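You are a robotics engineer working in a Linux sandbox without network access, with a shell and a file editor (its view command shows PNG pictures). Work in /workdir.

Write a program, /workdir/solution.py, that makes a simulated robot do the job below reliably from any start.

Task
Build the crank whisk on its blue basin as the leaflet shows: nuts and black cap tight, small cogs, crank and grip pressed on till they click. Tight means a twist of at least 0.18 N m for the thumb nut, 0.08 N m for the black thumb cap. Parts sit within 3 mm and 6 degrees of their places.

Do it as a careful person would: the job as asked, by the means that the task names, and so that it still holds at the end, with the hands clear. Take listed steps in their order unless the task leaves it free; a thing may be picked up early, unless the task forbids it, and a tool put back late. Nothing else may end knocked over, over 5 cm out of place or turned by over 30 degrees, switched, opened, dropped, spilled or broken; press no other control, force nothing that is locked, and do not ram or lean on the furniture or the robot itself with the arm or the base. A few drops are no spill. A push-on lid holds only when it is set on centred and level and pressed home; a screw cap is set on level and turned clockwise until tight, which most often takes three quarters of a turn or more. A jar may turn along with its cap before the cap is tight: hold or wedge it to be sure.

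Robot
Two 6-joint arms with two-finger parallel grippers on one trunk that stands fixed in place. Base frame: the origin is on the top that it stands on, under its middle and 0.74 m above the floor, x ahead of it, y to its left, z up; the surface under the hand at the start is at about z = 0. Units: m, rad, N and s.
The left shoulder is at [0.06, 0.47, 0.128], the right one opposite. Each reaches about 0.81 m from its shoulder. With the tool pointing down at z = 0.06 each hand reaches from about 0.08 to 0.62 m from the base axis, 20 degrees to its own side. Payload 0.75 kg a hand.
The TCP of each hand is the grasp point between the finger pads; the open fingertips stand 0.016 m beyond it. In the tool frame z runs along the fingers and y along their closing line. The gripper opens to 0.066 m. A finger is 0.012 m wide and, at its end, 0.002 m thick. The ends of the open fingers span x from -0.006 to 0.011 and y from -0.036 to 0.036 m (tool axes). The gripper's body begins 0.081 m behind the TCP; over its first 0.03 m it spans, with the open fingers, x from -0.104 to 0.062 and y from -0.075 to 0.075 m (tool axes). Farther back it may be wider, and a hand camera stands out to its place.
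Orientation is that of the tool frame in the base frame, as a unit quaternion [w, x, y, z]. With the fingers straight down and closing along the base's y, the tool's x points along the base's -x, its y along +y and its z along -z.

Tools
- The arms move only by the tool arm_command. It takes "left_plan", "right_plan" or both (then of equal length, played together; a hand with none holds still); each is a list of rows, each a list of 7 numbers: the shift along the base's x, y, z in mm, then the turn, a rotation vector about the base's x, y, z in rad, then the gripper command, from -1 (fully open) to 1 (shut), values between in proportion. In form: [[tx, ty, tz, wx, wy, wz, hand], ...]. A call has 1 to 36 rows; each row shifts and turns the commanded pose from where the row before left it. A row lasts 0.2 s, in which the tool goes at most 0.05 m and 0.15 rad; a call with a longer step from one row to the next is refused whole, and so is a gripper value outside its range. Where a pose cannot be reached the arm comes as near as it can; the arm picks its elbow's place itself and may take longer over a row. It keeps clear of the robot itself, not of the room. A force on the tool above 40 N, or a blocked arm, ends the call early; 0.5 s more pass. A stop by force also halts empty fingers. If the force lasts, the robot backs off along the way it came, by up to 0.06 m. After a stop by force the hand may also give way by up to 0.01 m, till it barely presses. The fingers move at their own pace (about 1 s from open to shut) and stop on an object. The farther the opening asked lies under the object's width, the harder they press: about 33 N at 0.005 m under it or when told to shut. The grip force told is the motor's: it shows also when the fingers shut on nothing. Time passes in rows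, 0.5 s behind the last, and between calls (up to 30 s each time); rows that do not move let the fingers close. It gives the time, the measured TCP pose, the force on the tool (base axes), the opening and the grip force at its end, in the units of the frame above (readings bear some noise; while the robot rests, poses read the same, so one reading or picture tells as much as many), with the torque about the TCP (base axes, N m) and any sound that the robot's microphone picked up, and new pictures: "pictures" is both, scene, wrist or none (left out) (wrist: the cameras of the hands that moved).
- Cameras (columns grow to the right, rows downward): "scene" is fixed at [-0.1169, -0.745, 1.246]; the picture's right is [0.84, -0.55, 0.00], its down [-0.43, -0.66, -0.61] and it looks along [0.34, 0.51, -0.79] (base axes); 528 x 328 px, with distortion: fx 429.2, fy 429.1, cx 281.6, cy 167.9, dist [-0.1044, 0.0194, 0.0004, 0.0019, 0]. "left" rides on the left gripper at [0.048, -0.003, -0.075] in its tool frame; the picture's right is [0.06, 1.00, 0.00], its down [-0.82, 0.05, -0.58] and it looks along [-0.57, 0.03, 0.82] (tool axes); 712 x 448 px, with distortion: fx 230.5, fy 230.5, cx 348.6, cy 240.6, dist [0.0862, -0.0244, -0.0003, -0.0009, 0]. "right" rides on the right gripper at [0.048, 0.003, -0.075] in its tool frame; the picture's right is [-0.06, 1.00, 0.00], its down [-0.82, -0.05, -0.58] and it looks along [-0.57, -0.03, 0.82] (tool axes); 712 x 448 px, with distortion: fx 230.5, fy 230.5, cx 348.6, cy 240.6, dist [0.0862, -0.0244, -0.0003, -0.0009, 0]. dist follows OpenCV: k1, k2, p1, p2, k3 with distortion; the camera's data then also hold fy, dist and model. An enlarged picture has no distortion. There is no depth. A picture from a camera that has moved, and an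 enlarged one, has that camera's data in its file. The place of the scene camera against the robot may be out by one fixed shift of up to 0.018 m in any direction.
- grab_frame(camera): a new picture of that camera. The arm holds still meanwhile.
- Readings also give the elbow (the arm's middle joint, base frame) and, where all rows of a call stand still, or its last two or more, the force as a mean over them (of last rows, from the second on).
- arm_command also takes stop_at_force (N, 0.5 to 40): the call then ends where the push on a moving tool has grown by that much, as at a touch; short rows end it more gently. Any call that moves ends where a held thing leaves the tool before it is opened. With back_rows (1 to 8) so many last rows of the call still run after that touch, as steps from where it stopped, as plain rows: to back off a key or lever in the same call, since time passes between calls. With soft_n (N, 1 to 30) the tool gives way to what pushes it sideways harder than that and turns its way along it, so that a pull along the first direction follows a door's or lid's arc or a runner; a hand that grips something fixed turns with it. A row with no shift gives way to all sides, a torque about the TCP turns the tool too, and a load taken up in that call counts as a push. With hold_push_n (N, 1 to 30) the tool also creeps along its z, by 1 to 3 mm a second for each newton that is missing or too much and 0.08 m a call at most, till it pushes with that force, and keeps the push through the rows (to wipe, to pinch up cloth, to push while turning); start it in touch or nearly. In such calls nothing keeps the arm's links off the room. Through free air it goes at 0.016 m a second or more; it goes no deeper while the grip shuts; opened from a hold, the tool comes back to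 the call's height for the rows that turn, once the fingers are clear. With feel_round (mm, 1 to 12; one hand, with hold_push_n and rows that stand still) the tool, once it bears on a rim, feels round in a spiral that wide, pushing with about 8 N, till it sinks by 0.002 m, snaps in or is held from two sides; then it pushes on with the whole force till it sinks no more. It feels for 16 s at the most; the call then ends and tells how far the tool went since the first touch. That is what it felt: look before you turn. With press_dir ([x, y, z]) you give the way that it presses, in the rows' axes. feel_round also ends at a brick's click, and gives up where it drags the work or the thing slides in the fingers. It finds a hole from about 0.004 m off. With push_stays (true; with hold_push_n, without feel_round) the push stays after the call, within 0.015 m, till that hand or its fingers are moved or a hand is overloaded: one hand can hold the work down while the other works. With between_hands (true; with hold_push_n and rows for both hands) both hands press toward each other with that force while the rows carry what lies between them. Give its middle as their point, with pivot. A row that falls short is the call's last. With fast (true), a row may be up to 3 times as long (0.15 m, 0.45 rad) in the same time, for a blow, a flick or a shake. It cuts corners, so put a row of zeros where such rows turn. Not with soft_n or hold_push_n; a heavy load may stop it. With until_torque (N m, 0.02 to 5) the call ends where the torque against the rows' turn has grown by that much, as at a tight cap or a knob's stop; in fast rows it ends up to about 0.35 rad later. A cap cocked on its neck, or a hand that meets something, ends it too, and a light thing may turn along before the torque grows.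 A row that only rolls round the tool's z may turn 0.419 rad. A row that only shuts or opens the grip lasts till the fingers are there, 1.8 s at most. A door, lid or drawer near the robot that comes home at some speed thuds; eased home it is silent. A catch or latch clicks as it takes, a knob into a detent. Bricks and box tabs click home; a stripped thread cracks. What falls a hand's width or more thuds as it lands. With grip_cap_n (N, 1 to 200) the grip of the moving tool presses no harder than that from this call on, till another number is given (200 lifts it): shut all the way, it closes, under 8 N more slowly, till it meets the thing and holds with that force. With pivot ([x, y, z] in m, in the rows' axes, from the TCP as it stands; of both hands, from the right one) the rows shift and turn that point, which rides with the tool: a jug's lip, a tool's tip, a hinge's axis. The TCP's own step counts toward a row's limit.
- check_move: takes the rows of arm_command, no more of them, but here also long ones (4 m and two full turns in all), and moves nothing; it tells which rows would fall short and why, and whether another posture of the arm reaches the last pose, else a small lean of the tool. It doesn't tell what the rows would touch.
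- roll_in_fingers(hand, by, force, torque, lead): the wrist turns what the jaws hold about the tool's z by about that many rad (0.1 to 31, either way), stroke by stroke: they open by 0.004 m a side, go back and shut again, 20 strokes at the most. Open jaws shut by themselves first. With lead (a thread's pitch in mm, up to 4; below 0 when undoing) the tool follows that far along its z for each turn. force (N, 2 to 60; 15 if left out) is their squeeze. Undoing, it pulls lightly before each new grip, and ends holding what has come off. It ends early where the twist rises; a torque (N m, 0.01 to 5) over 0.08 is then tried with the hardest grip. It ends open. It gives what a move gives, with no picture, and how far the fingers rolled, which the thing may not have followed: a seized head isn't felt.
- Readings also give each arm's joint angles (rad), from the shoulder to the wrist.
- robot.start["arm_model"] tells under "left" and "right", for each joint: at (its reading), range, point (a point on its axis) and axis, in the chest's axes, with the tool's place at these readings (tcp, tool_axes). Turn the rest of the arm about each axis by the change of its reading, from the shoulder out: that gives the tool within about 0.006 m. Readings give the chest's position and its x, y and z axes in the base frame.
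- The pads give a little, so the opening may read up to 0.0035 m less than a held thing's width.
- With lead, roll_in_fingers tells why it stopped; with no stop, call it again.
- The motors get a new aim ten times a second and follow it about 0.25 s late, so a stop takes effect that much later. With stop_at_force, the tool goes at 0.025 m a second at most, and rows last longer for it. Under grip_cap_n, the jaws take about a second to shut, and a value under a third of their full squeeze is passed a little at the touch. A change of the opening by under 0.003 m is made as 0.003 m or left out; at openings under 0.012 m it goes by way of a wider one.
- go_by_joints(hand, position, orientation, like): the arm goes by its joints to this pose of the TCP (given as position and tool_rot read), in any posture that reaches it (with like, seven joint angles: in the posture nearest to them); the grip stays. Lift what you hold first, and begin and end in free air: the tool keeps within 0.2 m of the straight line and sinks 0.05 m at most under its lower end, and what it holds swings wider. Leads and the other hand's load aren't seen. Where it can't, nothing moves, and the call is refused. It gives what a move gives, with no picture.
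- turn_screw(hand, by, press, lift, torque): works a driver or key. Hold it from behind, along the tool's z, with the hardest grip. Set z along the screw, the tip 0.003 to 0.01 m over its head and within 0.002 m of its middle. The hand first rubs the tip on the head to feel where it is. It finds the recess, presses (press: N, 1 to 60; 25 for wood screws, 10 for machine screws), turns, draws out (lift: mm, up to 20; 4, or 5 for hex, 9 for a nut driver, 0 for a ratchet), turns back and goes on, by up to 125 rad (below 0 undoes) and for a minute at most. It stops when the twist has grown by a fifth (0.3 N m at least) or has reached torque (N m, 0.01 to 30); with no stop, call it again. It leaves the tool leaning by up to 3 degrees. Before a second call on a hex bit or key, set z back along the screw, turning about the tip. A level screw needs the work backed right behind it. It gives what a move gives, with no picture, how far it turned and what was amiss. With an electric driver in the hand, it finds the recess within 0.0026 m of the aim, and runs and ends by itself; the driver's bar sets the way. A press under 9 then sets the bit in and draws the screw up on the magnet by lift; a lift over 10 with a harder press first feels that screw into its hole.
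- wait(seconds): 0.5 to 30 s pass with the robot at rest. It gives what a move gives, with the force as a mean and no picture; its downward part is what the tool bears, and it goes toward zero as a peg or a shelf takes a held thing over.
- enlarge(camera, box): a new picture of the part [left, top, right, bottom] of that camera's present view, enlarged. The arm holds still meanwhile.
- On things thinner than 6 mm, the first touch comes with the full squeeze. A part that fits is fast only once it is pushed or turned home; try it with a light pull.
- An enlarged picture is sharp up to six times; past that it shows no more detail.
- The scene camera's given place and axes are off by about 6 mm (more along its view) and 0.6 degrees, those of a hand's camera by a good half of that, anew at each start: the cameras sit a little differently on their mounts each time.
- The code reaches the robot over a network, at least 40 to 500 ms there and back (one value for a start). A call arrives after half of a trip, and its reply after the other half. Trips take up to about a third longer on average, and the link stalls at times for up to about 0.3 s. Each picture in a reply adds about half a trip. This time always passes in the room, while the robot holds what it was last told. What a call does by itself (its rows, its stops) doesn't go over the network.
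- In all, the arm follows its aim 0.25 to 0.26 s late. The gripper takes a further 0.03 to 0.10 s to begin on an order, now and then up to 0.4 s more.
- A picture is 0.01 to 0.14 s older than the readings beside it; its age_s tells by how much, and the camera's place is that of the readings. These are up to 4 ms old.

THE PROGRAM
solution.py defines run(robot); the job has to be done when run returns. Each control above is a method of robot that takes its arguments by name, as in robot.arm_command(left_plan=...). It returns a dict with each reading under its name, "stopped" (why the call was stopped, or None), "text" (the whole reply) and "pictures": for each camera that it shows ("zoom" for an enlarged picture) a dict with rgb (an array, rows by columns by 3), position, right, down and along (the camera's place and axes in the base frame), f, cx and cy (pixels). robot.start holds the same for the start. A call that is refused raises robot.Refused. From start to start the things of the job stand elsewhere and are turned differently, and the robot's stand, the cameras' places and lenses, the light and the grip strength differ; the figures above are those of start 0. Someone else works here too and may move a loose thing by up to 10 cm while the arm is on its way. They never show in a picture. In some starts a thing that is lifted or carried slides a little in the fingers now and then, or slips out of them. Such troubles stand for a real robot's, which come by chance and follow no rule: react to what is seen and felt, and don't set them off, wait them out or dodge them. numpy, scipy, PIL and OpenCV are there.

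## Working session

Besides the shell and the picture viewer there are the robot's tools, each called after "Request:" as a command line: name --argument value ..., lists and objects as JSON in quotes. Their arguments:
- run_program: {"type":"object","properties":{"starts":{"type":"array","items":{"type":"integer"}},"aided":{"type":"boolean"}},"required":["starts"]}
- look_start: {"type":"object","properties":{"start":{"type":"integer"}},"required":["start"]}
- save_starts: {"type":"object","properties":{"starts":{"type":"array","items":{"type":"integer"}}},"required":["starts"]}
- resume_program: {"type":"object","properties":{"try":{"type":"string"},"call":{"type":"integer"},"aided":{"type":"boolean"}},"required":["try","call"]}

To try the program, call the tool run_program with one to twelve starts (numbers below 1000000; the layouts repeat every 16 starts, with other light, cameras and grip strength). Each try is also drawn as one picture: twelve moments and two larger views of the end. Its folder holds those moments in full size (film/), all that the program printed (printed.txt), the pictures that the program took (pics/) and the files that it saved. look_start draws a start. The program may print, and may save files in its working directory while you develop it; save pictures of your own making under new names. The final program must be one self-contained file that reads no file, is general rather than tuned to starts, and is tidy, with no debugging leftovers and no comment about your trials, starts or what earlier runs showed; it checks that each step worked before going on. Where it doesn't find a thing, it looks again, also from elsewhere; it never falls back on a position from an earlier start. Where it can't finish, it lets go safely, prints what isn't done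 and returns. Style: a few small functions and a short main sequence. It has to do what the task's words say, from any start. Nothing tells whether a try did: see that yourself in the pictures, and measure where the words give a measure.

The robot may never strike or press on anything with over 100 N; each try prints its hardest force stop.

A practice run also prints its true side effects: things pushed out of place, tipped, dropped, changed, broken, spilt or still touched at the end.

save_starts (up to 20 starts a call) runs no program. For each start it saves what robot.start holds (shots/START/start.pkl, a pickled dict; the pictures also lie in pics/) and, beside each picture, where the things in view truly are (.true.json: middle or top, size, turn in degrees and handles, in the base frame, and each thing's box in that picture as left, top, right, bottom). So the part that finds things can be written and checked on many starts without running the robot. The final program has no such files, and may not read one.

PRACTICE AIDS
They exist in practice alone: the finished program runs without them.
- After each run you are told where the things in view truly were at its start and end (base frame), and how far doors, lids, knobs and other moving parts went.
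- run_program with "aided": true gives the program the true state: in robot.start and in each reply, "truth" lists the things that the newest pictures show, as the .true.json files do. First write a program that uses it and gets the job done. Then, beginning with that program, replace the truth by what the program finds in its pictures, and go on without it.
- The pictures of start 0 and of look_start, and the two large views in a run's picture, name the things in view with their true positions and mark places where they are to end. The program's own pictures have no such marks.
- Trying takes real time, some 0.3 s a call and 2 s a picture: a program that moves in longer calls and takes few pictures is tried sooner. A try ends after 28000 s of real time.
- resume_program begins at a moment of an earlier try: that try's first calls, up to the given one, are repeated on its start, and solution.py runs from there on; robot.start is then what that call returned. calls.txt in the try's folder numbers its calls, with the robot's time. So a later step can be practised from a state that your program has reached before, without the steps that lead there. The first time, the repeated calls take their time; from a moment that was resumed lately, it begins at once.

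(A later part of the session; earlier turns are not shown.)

```bash
cd /workdir; cat dev/find.py dev/plan.py dev/see.py dev/parts.py
```

```text
from work import *  # DEV

# ---------------------------------------------------------------- searching the table

PATCHES = [np.array([x, y, 15]) for x, y in (
    (0, 150), (170, 200), (0, 430), (-200, 150), (0, -150), (50, -430), (-200, -150), (-130, -450),
    (-130, 450), (200, 450), (280, 120), (220, -500), (-340, 190), (-340, -190))]
PATCH = grid(1, 1) * [125, 190, 0]
KNOWN = 1.22    # how well a part has to explain a spot
COMPASS = ring(1, 0, n=12)[:, :2].T

def overlook(shop, arm, P, distance):
    """Go to where the camera looks down on P, with the long side of its picture along the board."""
    lean, swing = (g.ravel() for g in np.meshgrid(np.linspace(0, 1.1, 12), np.linspace(-3, 3, 25)))
    T = np.concatenate([arm.facing(P, distance, lean, swing, arm.heading(P) + half) for half in (0, np.pi)])
    cost = shop.vary(strain(arm, T)) + np.maximum(200 - T[:, 2, 3], 0) / 5
    best = np.argsort(cost)[:60]
    travel(shop, arm, T[best[np.argmin(cost[best] + 25 - laden(arm).clearance(T[best], shop.cloud(arm.part)))]])
    arm.settle()

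def spot_leaflet(view, guess):
    """The fit of the leaflet where its lower part, shifted along the board, is brightest."""
    T = pose(np.outer(np.arange(-120, 120), Y)) @ guess
    paper = between(pose([-94, 0, 5]), pose([-64, 0, 60]), 8)[:, None, :3, 3] + np.outer(np.arange(-210, 210, 2), Y)
    light = cv2.remap(view.levels[0], np.float32(view.pixels(apply(T, paper.reshape(-1, 3)))), None, cv2.INTER_LINEAR)
    T = T[np.maximum(light[..., 0], np.percentile(light[..., 0], 5)).mean(1).argmax()]
    return fit(LEAFLET.shape, T, [view], 5, lambda A: gap(A, T) / [3, 3, 1, .005, .005, .02])

def find_leaflet(shop):
    """It stands behind the board."""
    arm, guess = shop.arms[1], shop.leaflet.T
    for y in (0, 120, -120):
        P = apply(guess, [-110, y, 15])
        overlook(shop, arm, P, 420)
        view = arm.look(P + 1.6 * PATCH)
        shop.leaflet.T, score, _ = spot_leaflet(view, guess)
        log('leaflet', score, shop.leaflet.T[:3, 3]); keep(view, [(LEAFLET.shape, shop.leaflet.T)], 'leaflet')  # DEV
        if score > SEEN:
            return

def find_whisk(shop, arm):
    overlook(shop, arm, shop.basin.middle, 330)
    if not observe_whisk(shop, arm, 100):
        raise Failed('the whisk is not to be seen')

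def detail(view, P):
    """Where the picture is sharp, leaving out the board's edges. P: the point of the table in each pixel."""
    fine, coarse = (cv2.GaussianBlur(view.levels[0], None, s) for s in (1, 2.2))
    beyond = off_board(P)
    (down, right), (dv, du) = np.gradient(fine, axis=(0, 1)), unit(np.dstack(np.gradient(beyond))).transpose(2, 0, 1)[..., None]
    return np.where(abs(beyond) < 14, norm(right * dv - down * du, axis=2) > .035, norm(fine - coarse, axis=2) > .05)

def spots(shop, view):
    """Detail that nothing known explains, the largest first: each spot's outline, and whether all of it is in sight."""
    P = view.ground(np.dstack(np.indices(view.rgb.shape[:2])[::-1]) * 1., 6)
    mm = view.f / apply(inv(view.T), P[len(P) // 2].mean(0))[2]
    unseen = view.covered(view.screens[:1], 8) | np.pad(np.zeros(np.subtract(P.shape[:2], 6), bool), 3, constant_values=True)
    known = view.covered([(p.kind.shape, p.T) for p in shop.things() if p.kind is not STANDS or not shop.lacks(BRIDGE)], 3 * mm + 3)
    known |= view.covered([(LEAFLET.shape, shop.leaflet.T)], 10 * mm)
    table = (abs(P[..., :2] + [30, 0]) < [400, 590]).all(-1)
    sharp = cv2.morphologyEx(np.uint8(detail(view, P) & table & ~unseen & ~known), cv2.MORPH_OPEN, np.ones((2, 2)))
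    labels = cv2.connectedComponents(cv2.dilate(sharp, disc(5 * mm)))[1]
    sizes, taken, found = np.bincount(labels[sharp > 0]), np.zeros_like(sharp), []
    for label in np.argsort(-sizes)[:(sizes > 40 * mm).sum()]:
        uv = cv2.convexHull(np.int32(np.argwhere((labels == label) & (sharp > 0))[:, ::-1]))[:, 0]
        outline = view.ground(uv * 1., 20)
        if np.ptp(outline[:, :2] @ COMPASS, axis=0).min() > 17 and not taken[uv[:, 1], uv[:, 0]].all():
            found.append((outline, not unseen[labels == label].any()))
        cv2.fillConvexPoly(taken, uv, 1)
    return found

def tint(kind, colours):
    """How much these colours are that of the kind."""
    return np.exp(-.5 * (((colours - kind.colour) / [.55, .14, .26]) ** 2).sum(-1))

def merit(view, part, mask):
    """How much of the edges in the mask the part explains, and how right its colour is."""
    strength = (np.array(np.gradient(view.levels[0], axis=(0, 1))) ** 2).sum((0, 3))
    weight, own = mask * strength ** 2 / (strength ** 2 + .05 ** 4), np.zeros_like(mask)
    own[tuple(np.int32(view.pixels(view.edges(part.kind.shape, part.T, 2000)[0])).T[::-1])] = 1
    faces = np.float32(view.pixels(apply(part.T, part.kind.shape.faces.mean(1))))
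    colours = cv2.remap(view.levels[0], faces[None], None, cv2.INTER_NEAREST)
    return (weight * cv2.dilate(own, disc(3))).sum() / (weight.sum() + 1e-6) + tint(part.kind, colours).mean() / 3

def supports(outline):
    """The levels and slopes on which a part with this outline may lie."""
    beyond = off_board(outline)
    if beyond.min() > 8 or beyond.max() < -8:
        return [(BOARD_TOP * (beyond.max() < 0), 0 * X)]
    middle = outline.mean(0)
    outward = np.sign(middle) * np.eye(3)[(abs(middle) - BOARD.max((0, 1)))[:2].argmax()]
    return [(BOARD_TOP, 0 * X), *((0, slope * np.cross(Z, outward)) for slope in (0, .2, .4, .6, .8))]

def guesses(view, kind, uv, posture, level, slope):
    """The poses, turned about the upright, that fill the outline uv best, and by how much (mm) the best one misses it."""
    R = turn(slope) @ about(Z, np.radians(np.arange(0, 360, 8))) @ posture
    dots = (kind.dots - kind.middle) @ np.swapaxes(R, 1, 2)
    centre, height = (uv.min(0) + uv.max(0)) / 2, level - dots[..., 2].min(1)
    seen = view.pixels(view.ground(centre, height)[:, None] + dots)
    shift = centre - (seen.min(1) + seen.max(1)) / 2
    middles = view.ground(centre + shift, height)
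    misfit = abs(((seen + shift[:, None]) @ COMPASS).max(1) - (uv @ COMPASS).max(0)).mean(1)
    best = np.argsort(misfit)[:3 if kind.round and abs(posture[2, 2]) > .99 and kind.radius < 40 else 12]
    return misfit.min() * norm(middles[0] - view.T[:3, 3]) / view.f, pose(middles - R @ kind.middle, R)[best]

def resting(kind, guess, play):
    """The prior of a part that lies on the ground, tilted like the guess."""
    def prior(T):
        up, was = ([norm(A[2, :2]), A[2, 2]] if kind.round else A[2, :3] for A in (T, guess))
        return np.r_[over_ground(apply(T, kind.dots)).min() / 3, np.subtract(up, was) / play]
    return prior

def identify(view, outline):
    """The part that best explains a spot, and how well it does."""
    mask = cv2.fillConvexPoly(np.zeros(view.rgb.shape[:2], np.uint8), np.int32(view.pixels(outline)), 1)
    ways, found, grounds = [], [(0, None)], supports(outline)
    for kind in STEPS:
        own = cv2.morphologyEx(mask * (tint(kind, view.levels[0]) > .2), cv2.MORPH_OPEN, disc(1))
        if own.sum() > .1 * mask.sum():
            uv = cv2.convexHull(cv2.findNonZero(own if kind.vivid else mask))[:, 0] * 1.
            ways += [(*guesses(view, kind, uv, posture, *ground), kind) for posture in kind.postures for ground in grounds]
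    for kind in {way[2] for way in ways}:
        least = min(way[0] for way in ways if way[2] is kind or not (way[2].vivid or kind.vivid))
        best = [(shifted(view, kind, poses, 4 + 1.5 * least)[:2], poses[0]) for misfit, poses, k in ways
                if k is kind and misfit < 1.5 * least + 3]
        for starts, guess in sorted(best, key=lambda way: -way[0][0][0] - (way[1][2, 2] > .99))[:6]:
            prior = resting(kind, guess, .02 if guess[2, 2] > .99 else .1)
            T, score = refine(view, kind, [T for _, T in starts], 4 + 1.5 * least, prior)
            found.append(((score + merit(view, Part(kind, T), mask) + T[2, 2] / 12 + .25 * kind.vivid) * (score > SEEN), Part(kind, T)))
            found[-1][1].info = (round(score, 2), round(float(found[-1][0]), 2), round(least, 1), round(np.degrees(np.arccos(np.clip(T[2, 2], -1, 1)))))  # DEV
    identify.all = found  # DEV
    return max(found, key=lambda option: option[0])

def scan(shop, P):
    """Look down on the patch round P and note the parts on it. Gives the places of what is only partly in sight."""
    arm, tried = shop.arms[int(P[1] < 0)], []
    arm.opening = OPEN
    overlook(shop, arm, P, 400)
    view = arm.look(P + PATCH)
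    log('SCAN', P, arm.side, arm.reply['t']); keep(view, [(p.kind.shape, p.T) for p in shop.things()], 'patch')  # DEV
    while True:
        fresh = [spot for spot in spots(shop, view) if all(norm(spot[0].mean(0) - middle) > 12 for middle in tried)]
        outline = next((outline for outline, whole in fresh if whole), None)
        if outline is None or len(tried) == 12:
            return [outline.mean(0) for outline, _ in fresh]
        tried.append(outline.mean(0))
        zoom = arm.look(np.concatenate([outline + shift for shift in cube(0, 20)]))
        score, part = identify(zoom, outline)
        log('  spot', tried[-1].round(), np.ptp(outline[:, :2], axis=0).round(), part and (part.kind.name, *map(float, part.info), part.middle.round(), truth_of(arm, part.kind, part.T))); keep(zoom, [(part.kind.shape, part.T)] if part else [], 'spot')  # DEV
        if score > KNOWN - .03 * shop.chance:
            shop.note(part)

def search(shop, *kinds):
    """Look over the table, the likeliest places first, till no part of these kinds is lacking."""
    glimpses = []
    for P in [shop.lead, *sorted(PATCHES, key=lambda P: norm(P - shop.lead) + 1e3 * (P[1] * shop.lead[1] < 0))]:
        if shop.lacks(*kinds):
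            glimpses += scan(shop, P + np.random.uniform(-10, 10, 3) * [1, 1, 0] * shop.chance)
    for P in glimpses[:12]:
        if shop.lacks(*kinds) and norm(shop.cloud()[:, :2] - P[:2], axis=1).min() > 15:
            scan(shop, P)
from find import *  # DEV

# ---------------------------------------------------------------- choosing a grasp

PAD = np.array([2.5, 0, 11])        # the point of the jaws that holds a part
ROOM = 7                            # kept free at either side of it while they come
RELAY = 18                          # the cost of laying a part down and taking it anew
LEANS = np.arange(-180, 180, 7.5)

def tool_at(point, ways, leans):
    """Tool poses with the pads at that point, for each direction of the jaws and each lean (degrees)."""
    R = about(Z, np.radians(ways))[:, None] @ about(Y, np.radians(leans)) @ DOWN
    return pose(point, R.reshape(-1, 3, 3)) @ pose(-PAD)

@lru_cache
def grasps(kind):
    """Tool poses in the part's frame at which only the pads touch it; its width there, and the cost."""
    found, aloft = [], pose(Z * 1000)
    for point, width, ways, cost in kind.holds:
        G = tool_at(point, ways, LEANS)
        found += [(g, width, cost) for g in G[hand(width + 6).clearance(aloft @ G, apply(aloft, kind.dots)) > 0]]
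    return [np.array(column) for column in zip(*found)]

def effort(arm, T, widths, cloud, lift, margin=25):
    """How awkward and tight the tool poses T[grasp, way] are. Only each grasp's ways within a margin of its best count."""
    cost = np.maximum(strain(arm, T), strain(arm, raised(T, lift))) + 15 * T[..., 2, 1] ** 2
    wanted, free = cost <= np.minimum(cost.min(1, keepdims=True) + margin, 45), np.full(cost.shape, -9.)
    for width in np.unique(widths[wanted.any(1)]):
        chosen = wanted & (widths == width)[:, None]
        free[chosen] = hand(width).clearance(T[chosen], cloud)
    return cost + np.maximum(3 - free / 2, 0) ** 2 + 1e3 * (free < -2.5)

def laybys(shop, part):
    """Poses in which the part can lie in free places, and the cost of leaving it so."""
    kind, P = part.kind, grid(440, 20)
    room = cKDTree(shop.cloud(part)[:, :2]).query(P[:, :2])[0] - kind.radius
    reach = np.array([norm((P - arm.base[:3, 3])[:, :2], axis=1) for arm in shop.arms])
    merits = np.minimum(room, 90) - abs(reach.min(0) - 380) / 4 + 30 * (reach.max(0) < 500)
    merits[(room < 15) | (abs(off_board(P)) < kind.radius) | (abs(P[:, 0] + 50) > 210)] = -np.inf
    options = []
    for spot in P[best_few(P, shop.vary(merits / 5), 5, 150)]:
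        for R in kind.postures:
            lying = about(Z, np.radians(ANY_WAY[::24 if kind.round and abs(R[2, 2]) > .99 else 2])) @ R
            foot = floor(spot) - (kind.dots - kind.middle) @ R[2]
            options += [(pose(spot + Z * foot.max() - A @ kind.middle, A), 6 * (R[2, 2] < .99)) for A in lying]
    if not options:
        raise Failed('no place is free')
    return [np.array(column) for column in zip(*options)]

def route(shop, part, goal):
    """The first leg of the easiest way to bring the part to the goal, if need be by way of the table.

    Gives the cost, the arm, the grasp, its width, the pose to bring the part to, and whether that is the goal."""
    kind = part.kind
    G, widths, own = grasps(kind)
    alike, cloud = kind.ways @ G[:, None], shop.cloud(part)

    def costs(place, room, cloud, lift, margin):
        return shop.vary(np.array([effort(arm, place @ alike, widths + room, cloud, lift, margin) for arm in shop.arms]))

    take = costs(part.T, 2 * ROOM, shop.cloud(), 30, 25) + own[:, None]
    places, left = [goal], np.zeros(1)
    put = np.array([costs(goal, 8, cloud, kind.clear, 25) + 2 * np.arccos(np.clip(-G[:, 2, 2:3], -1, 1)) ** 2])
    if (take.min(-1) + put[0].min(-1)).min() > RELAY + 8:
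        lying, penalty = laybys(shop, part)
        places += list(lying)
        put = np.r_[put, [costs(place, 2 * ROOM, cloud, 30, 0) for place in lying]]
        left, least = np.r_[0, np.full(len(lying), np.inf)], put.min(-1)
        for _ in range(4):
            onward = (least + left[:, None, None]).min(0)
            left[1:] = (least[1:] + own + onward).min((1, 2)) + RELAY + penalty
    total = take.min(-1) + put.min(-1) + left[:, None, None]
    k, a, g = np.unravel_index(total.argmin(), total.shape)
    first, second = kind.ways[take[a, g].argmin()], kind.ways[put[k, a, g].argmin()]
    log('  route', kind.name, total.min(), 'direct', total[0].min(), shop.arms[a].side, 'take', take[a, g].min(), 'put', put[k, a, g].min(), 'left', left[k], 'G', G[g][:3, 2], widths[g], 'to', places[k][:3, 3], places[k][:3, 2])  # DEV
    return total.min(), shop.arms[a], first @ G[g], widths[g], places[k] @ second @ inv(first), k == 0

def nearest_layby(shop, arm):
    """Where the part can best be left as it lies in the hand."""
    lying, penalty = laybys(shop, arm.part)
    places = lying[:, None] @ arm.part.kind.ways
    cost = effort(arm, places @ inv(arm.held), np.full(len(lying), round(arm.width) + 10), shop.cloud(arm.part), 30, 3) + penalty[:, None]
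    return places[np.unravel_index(cost.argmin(), cost.shape)]
from move import *  # DEV

# ---------------------------------------------------------------- finding the basin

def grid(reach, step):
    axis = np.arange(-int(reach / step), int(reach / step) + 1) * step
    return np.stack(np.meshgrid(axis, axis, 0), -1).reshape(-1, 3)

def cube(middle, reach):
    return middle + reach * np.r_[np.eye(3), -np.eye(3)]

def near(T0, mm, rad):
    return lambda T: gap(T, T0) / np.repeat([mm, rad], 3)

def best_fit(shape, starts, views, reach, prior=None):
    return max((fit(shape, T, views, reach, prior) for T in starts), key=lambda found: found[1])

def spot_basin(view, shape, middle):
    """The best fit in a view, anywhere round that middle, of a shape that holds the basin at the height of the board."""
    rim, shifts = ring(76, BOARD_TOP + RIM, n=48), middle + grid(250, 5)
    scores = view.match(rim + shifts[:, None], np.cross(Z, rim), 2)
    starts = []
    for k in best_few(shifts, scores, 4, 25):
        turned = pose(shifts[k], about(Z, np.radians(np.arange(-90, 90, 3))))
        P, D = view.edges(shape, turned[30])
        moves = turned @ inv(turned[30])
        T = raised(turned[view.match(apply(moves, P), D @ np.swapaxes(moves[:, :3, :3], 1, 2), 3).argmax()], BOARD_TOP)
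        starts.append(raised(fit(BASIN.shape, T, [view], 12, near(T, 30, .06))[0], -BOARD_TOP))
    return best_fit(shape, starts, [view], 12)

def sight_bench(arm, reach):
    arm.settle()
    view = arm.look(BENCH.points)
    starts = [raised(fit(BASIN.shape, pose(Z * BOARD_TOP), [view], reach, near(pose(Z * BOARD_TOP), reach, .04))[0], -BOARD_TOP), pose()]
    seen, score, H = best_fit(BENCH, starts, [view], reach, near(pose(), reach, reach / 300))
    log('sight', arm.side, round(score, 2), gap(seen, pose()) * [1, 1, 1, 57, 57, 57]); keep(view, [(BENCH, seen)], 'sight')  # DEV
    if score > .5:
        arm.calibrate(view, seen, pose(), H)

def sight_fingers(arm):
    arm.set_jaws(30)
    arm.stay(2)
    fingers, T = Shape(*jaws(arm.width, FINGER_TIP), spacing=.7), arm.tool()
    view = arm.look(apply(T, fingers.points))
    view.screens = []
    seen = best_fit(fingers, T @ pose(cube(0, 3)), [view], 5, near(T, 5, .02))[0]
    seen, score, H = fit(fingers, seen, [view], 1, near(T, 5, .02))
    log('fingers', arm.side, round(score, 2), gap(inv(T) @ seen, pose()) * [1, 1, 1, 57, 57, 57]); keep(view, [(fingers, seen)], 'fingers')  # DEV
    if score > .5:
        arm.calibrate(view, seen, None, H)
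    arm.opening = OPEN

def get_bearings(arm):
    """Find the basin, and learn from views of it how the arm's readings are off."""
    for middle in ([320, 0, 0], [320, 200, 0], [320, -200, 0], [200, 0, 0]):
        arm.follow(np.linspace(arm.q, arm.joints(arm.facing(middle + 80 * Z, 330, .55)), 8))
        arm.settle()
        view = arm.look(middle + grid(300, 150))
        seen, score, H = spot_basin(view, BENCH, np.array(middle))
        log('bench', score, seen[:3, 3]); keep(view, [(BENCH, seen)], 'bench')  # DEV
        if score > .55:
            break
    else:
        raise Failed('the basin is not to be seen')
    level = pose(seen[:3, 3] * [1, 1, 0], about(Z, np.arctan2(seen[1, 0], seen[0, 0])))
    arm.base, view.T = inv(level) @ arm.base, inv(level) @ view.T
    arm.calibrate(view, inv(level) @ seen, pose(), np.kron(np.eye(2), level[:3, :3].T) @ H @ np.kron(np.eye(2), level[:3, :3]))
    own = np.sign(arm.base[1, 3])
    for k, (x, y, lean, swing, roll) in enumerate((
            (0, 0, .5, 0, .9), (0, 0, .75, .4, -.2), (0, 0, .6, -.5, 0), (0, 0, .5, 0, -1.2), (-60, 120, .1, 0, -.4),
            (-60, 120, .5, -.9, .8), (-100, 150, .15, 0, 1.3), (-100, 170, .1, 0, 0), (0, 0, .4, 0, 0))):
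        T = arm.facing(np.array([x, y * own, 60]), 290, lean, swing * own, roll * own)
        arm.follow(np.linspace(arm.q, np.clip(arm.joints(T), *LIMITS), 8))
        sight_bench(arm, 20 if len(arm.sightings) < 4 else 8)
        if k in (4, 7):
            sight_fingers(arm)
    log('errors', arm.errors[:3], np.degrees(arm.errors[3:11]), arm.errors[11:14], np.degrees(arm.errors[14:]), arm.last_misfit)  # DEV
from arm import *  # DEV

# ---------------------------------------------------------------- the things
# The room's frame: its origin is on the table under the basin, x leads away from the robot, y along the basin's ears.

BOARD_TOP, RIM, STUD, PEG = 12, 95.5, 97, 34
BOARD = box(-165, 165, -460.5, 460.5, 0, 11.4)
ANY_WAY = range(0, 360, 15)

def off_board(P):
    """How far these points lie outside the board's outline."""
    return (abs(P[..., :2]) - BOARD.max((0, 1))[:2]).max(-1)

def over_ground(P):
    """How far these points lie from table and board."""
    return np.minimum(P[..., 2], np.maximum(P[..., 2] - BOARD_TOP, off_board(P)))

def stable_turns(corners, is_round):
    """The turns in which a body with these corners, counted from its weight's middle, lies still on a level top."""
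    planes = ConvexHull(corners).equations
    down, height = planes[:, :3], planes[:, 3]
    down = down[(-height[:, None] * down @ down.T + height).max(1) < .03]
    tilts = np.arccos(np.clip(-down[:, 2], -1, 1))
    kinds = np.c_[tilts, down[:, :2] * (not is_round)]
    first = best_few(kinds, -tilts, 9, .2)
    return turn(unit(np.cross(Z, down[first]) + 1e-6 * Y) * tilts[first, None])

class Kind:
    """A kind of thing, in its own frame: the origin is at its foot, and z is up once it is in its place.

    colour: its log brightness, redness and yellowness. faint: the share of its edges that show too weakly to count on.
    folds: how often its look repeats in a turn. ways: the turns about z in which it fits its place.
    holds: (point, width, directions of the jaws in degrees, cost) for where it can be taken.
    on, seats: the part that it goes on, and its places there.
    heights: over its seat, where it is clear of all, where its fit gets narrow, and where it comes to rest by itself.
    aside: how far along its x it keeps off till it is down at the narrow fit.
    crown: (height, width) at which the fingertips press it home. torque: what makes it tight."""
    def __init__(self, name, bodies, colour=(0, 0, 0), folds=1, ways=(0,), holds=(), on=None, seats=(), heights=(0, 0, 0),
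                 aside=0, crown=None, torque=0, faint=0):
        self.name, self.bodies, self.colour, self.faint, self.holds = name, bodies, colour, faint, holds
        self.on, self.seats, self.aside, self.crown, self.torque = on, seats, aside, crown, torque
        self.clear, self.narrow, self.rest = heights
        self.ways, self.round = pose(R=about(Z, np.radians(ways))), len(ways) > 2
        self.phases = np.arange(3 if folds > 2 else 1) * 2 * np.pi / 3 / folds
        self.vivid = norm(colour[1:]) > .5
        corners = np.concatenate([b.reshape(-1, 3) for b in bodies])
        self.middle = (corners.min(0) + corners.max(0)) / 2
        self.radius = norm(corners - self.middle, axis=1).max()
        self.shape = Shape(*bodies, spacing=.5 + self.radius / 120)
        cells = np.unique(np.round(self.shape.points / (3 + self.radius / 40)), axis=0, return_index=True)[1]
        self.dots = self.shape.points[cells]
        self.postures = stable_turns(corners - self.dots.mean(0), self.round)

def teeth(count, root, tip):
    return prism(star(count, (-.26, root), (-.105, tip), (.105, tip), (.26, root)), 0, 10)

def segment(r, chord):
    a = np.linspace(-1, 1, 13) * np.arccos(chord / r)
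    return np.c_[r * np.cos(a), r * np.sin(a)]

def at_both_ends(*bodies):
    return [b * [side, side, 1] for b in bodies for side in (1, -1)]

def pair(y, z):
    return [pose([0, y, z]), pose([0, -y, z])]

LEAFLET = Kind('leaflet', [prism([(-96.5, 0), (96.5, 0), (37.5, 265)], *np.linspace(-210, 210, 22)) @ about(X, -np.pi / 2)])
STANDS = Kind('stands', [*(box(-50, 30, y - 6, y + 6, 0, 12) for y in (235, 365)),
                         *(lathe((4, 0), (4, 20), (0, 20), x=98, y=y, n=12) for y in (199, 299))])
PEDESTAL = Kind('pedestal', [lathe((112, 0), (112, 20), (112, 40), (112, 55), (92, 65), *((74, z) for z in range(70, 200, 20)), (0, 190))])
MAST = Kind('mast', [np.array([ring(58, z, -60 - max(0, z - 100) * .4, 0, 20) for z in range(0, 330, 20)])])
BASIN = Kind('basin', [
    lathe((66.4, 0), (66.4, 6), (71, 6.2), (74.35, 23), (77.85, 95.8), (73.4, 95.8), (70.8, 25), (67.1, 12), (0, 12), n=64),
    *at_both_ends(box(-19.9, 19.9, 74, 112.7, 85.3, 94.6), lathe((3, 94.6), (3, 119), (2.4, 119.8), (0, 119.8), y=STUD, n=16))])
BEATER = Kind('beater', [
    lathe((4.4, 3), (4.4, 1), (5.4, 0), (8, 0), (8, 24), (5, 29), (5, 61.7), (7.5, 61.7), (7.5, 69.7), (5, 69.7),
          (5, 93.3), (4, 93.3), (4, 108.4), (2, 112), (0, 112), n=24),
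    *(wire(.9, (7, 5.6), (17, 8), (24.45, 14.8), (27.5, 26.5), (25.55, 40.5), (18, 54.7), (6.5, 66.3)) @ about(Z, k * np.pi / 4)
      for k in range(8))],
    colour=(4.55, .08, .12), faint=.1, folds=8, ways=ANY_WAY, holds=[(Z * 84, 10, [0], 0), (Z * 101, 8, [0], 8)],
    on=BASIN, seats=pair(-PEG, 12), heights=(100, 22, 0))
BRIDGE = Kind('bridge', [
    box(-28.1, 28.1, -112.1, 112.1, 0, 10.1), lathe((4.9, 10), (4.9, 62.7), (2.9, 62.7), (2.9, 72), (1.5, 74), (0, 74), n=16),
    *at_both_ends(box(-27.9, 27.9, 59.8, 63.4, 10, 14.5), hole(3.45, 10.1, y=STUD), hole(5.4, 10.1, y=PEG))],
    colour=(5.3, .03, .03), folds=2, ways=(0, 180),
    holds=[(Z * 40, 10, [-15, 0, 15], 0), (Z * 50, 10, [45, 90, 135], 12), (Z * 6, 56, [90], 12)],
    on=BASIN, seats=[pose(Z * RIM)], heights=(48, 28.5, 0))
NUT = Kind('thumb nut', [
    prism(star(18, (0, 14), (.5, 13.3)), 5.6, 15.5), lathe((3.3, 0), (6.5, 0), (7, .5), (7, 5.6)), hole(3.3, 15.5)],
    colour=(4.45, .27, .87), folds=18, ways=ANY_WAY, holds=[(Z * 10.5, 28, [0], 0), (Z * 7, 28, [0], 8)],
    on=BRIDGE, seats=pair(STUD, 10), heights=(28, 14.5, 6), torque=.18)
COG = Kind('small cog', [
    teeth(14, 12.35, 15.35), lathe((9.5, 10), (9.5, 19.4), (8.9, 20), (4.35, 20), (4.35, 10)), hole(5.35, 0, under=True)],
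    colour=(4.7, .2, 1), folds=14, ways=ANY_WAY, holds=[(Z * 18, 19, [0], 0), (Z * 5, 28, [0], 8)],
    on=BRIDGE, seats=pair(PEG, 10.5), heights=(32, 17, 5), crown=(20, 10))
DRIVE = Kind('drive cog', [
    teeth(20, 18.4, 21.3), lathe((11, 10), (11, 39.4), (10.4, 40), (8, 40), (8, 50), (6.85, 52), (5.45, 52), (5.45, 10))],
    colour=(4.45, .64, 1), folds=20, ways=ANY_WAY, holds=[(Z * 31, 22, [0], 0), (Z * 5, 40, [0], 12)],
    on=BRIDGE, seats=[pose(Z * 10)], heights=(78, 53, 0))
HOUSING = Kind('housing', [
    box(-27.9, 27.9, -58, 58, 0, 27.8), hole(11.9, 27.8), box(-25, 25, -55, 55, 0, 1)[:2]],
    colour=(4.55, -.75, -.31), folds=2, ways=(0, 180), holds=[(Z * 18, 56, [90], 0)],
    on=BRIDGE, seats=[pose(Z * 10)], heights=(78, 15, 0))
CRANK = Kind('crank', [
    lathe((8.4, 0), (14, 0), (14, 10.8), (8.4, 10.8), (8.4, 0)), box(12, 63.4, -7.8, 7.8, .3, 8.3),
    lathe((4, 8.3), (4, 27.2), (2.5, 29.7), (0, 29.7), x=54.7, n=16)],
    colour=(4.9, .04, .05),
    holds=[(Z * 7, 28, [*range(-30, 31, 15), *range(150, 211, 15)], 0), ((30, 0, 6), 16, [0, 180], 10), ((54.7, 0, 20), 8, ANY_WAY[::3], 15)],
    on=BRIDGE, seats=[pose(Z * 50, about(Z, -np.pi / 2))], heights=(38, 12, 5), crown=(10.8, 21))
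GRIP = Kind('grip', [
    lathe((4.4, 6), (4.4, .6), (5, 0), (10.3, 0), (11, .7), (11, 22), (13.4, 25.9), (13.5, 29.5), (12.9, 31.9), (9.5, 35.3), (0, 37.3))],
    colour=(4.4, 1.06, .5), ways=ANY_WAY, holds=[(Z * 16, 24, [0], 0)],
    on=CRANK, seats=[pose([54.7, 0, 8.5])], heights=(35, 21, 5), crown=(36.5, 10))
CAP = Kind('thumb cap', [
    prism(star(12, *((k / 6, 13.05 + .55 * np.cos(k * np.pi / 3)) for k in range(6))), 0, 16.6), hole(3.3, 0, under=True)],
    colour=(4, .03, .01), folds=12, ways=ANY_WAY, holds=[(Z * 13, 26, [0], 0), (Z * 7, 26, [0], 8)],
    on=BRIDGE, seats=[pose(Z * 63)], heights=(25, 11, 5), torque=.08)
GUARD = Kind('guard', [
    prism(segment(78.5, 29), 7, 10.1), prism(segment(70, 29.9), 0, 7), box(46, 57, -15, 15, 10.1, 27.2)],
    colour=(5.2, .04, .03), faint=.1,
    holds=[((51.5, 0, 21), 11, [90, 270], 0), ((51.5, 0, 21), 30, [180], 0), ((53.7, 0, 7), 49.5, [90, 270], 15)],
    on=BASIN, seats=[pose([side, 0, RIM - 7], about(Z, a)) for side, a in ((1, 0), (-1, np.pi))], heights=(32, 8, 0), aside=20)
STEPS = [BEATER, BRIDGE, NUT, COG, DRIVE, HOUSING, CRANK, GRIP, CAP, GUARD]
FRAME = [BASIN, BRIDGE, HOUSING]
BENCH = Shape(BOARD, *(body + Z * BOARD_TOP for body in BASIN.bodies), spacing=2.5)

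class Part:
    """A thing and where it was last seen; its seat once it is on one, and whether it is fast there."""
    def __init__(self, kind, T, seat=None, fast=False):
        self.kind, self.T, self.seat, self.fast = kind, T, seat, fast

    @property
    def middle(self):
        return apply(self.T, self.kind.middle)

    @property
    def dots(self):
        return apply(self.T, self.kind.dots)
```

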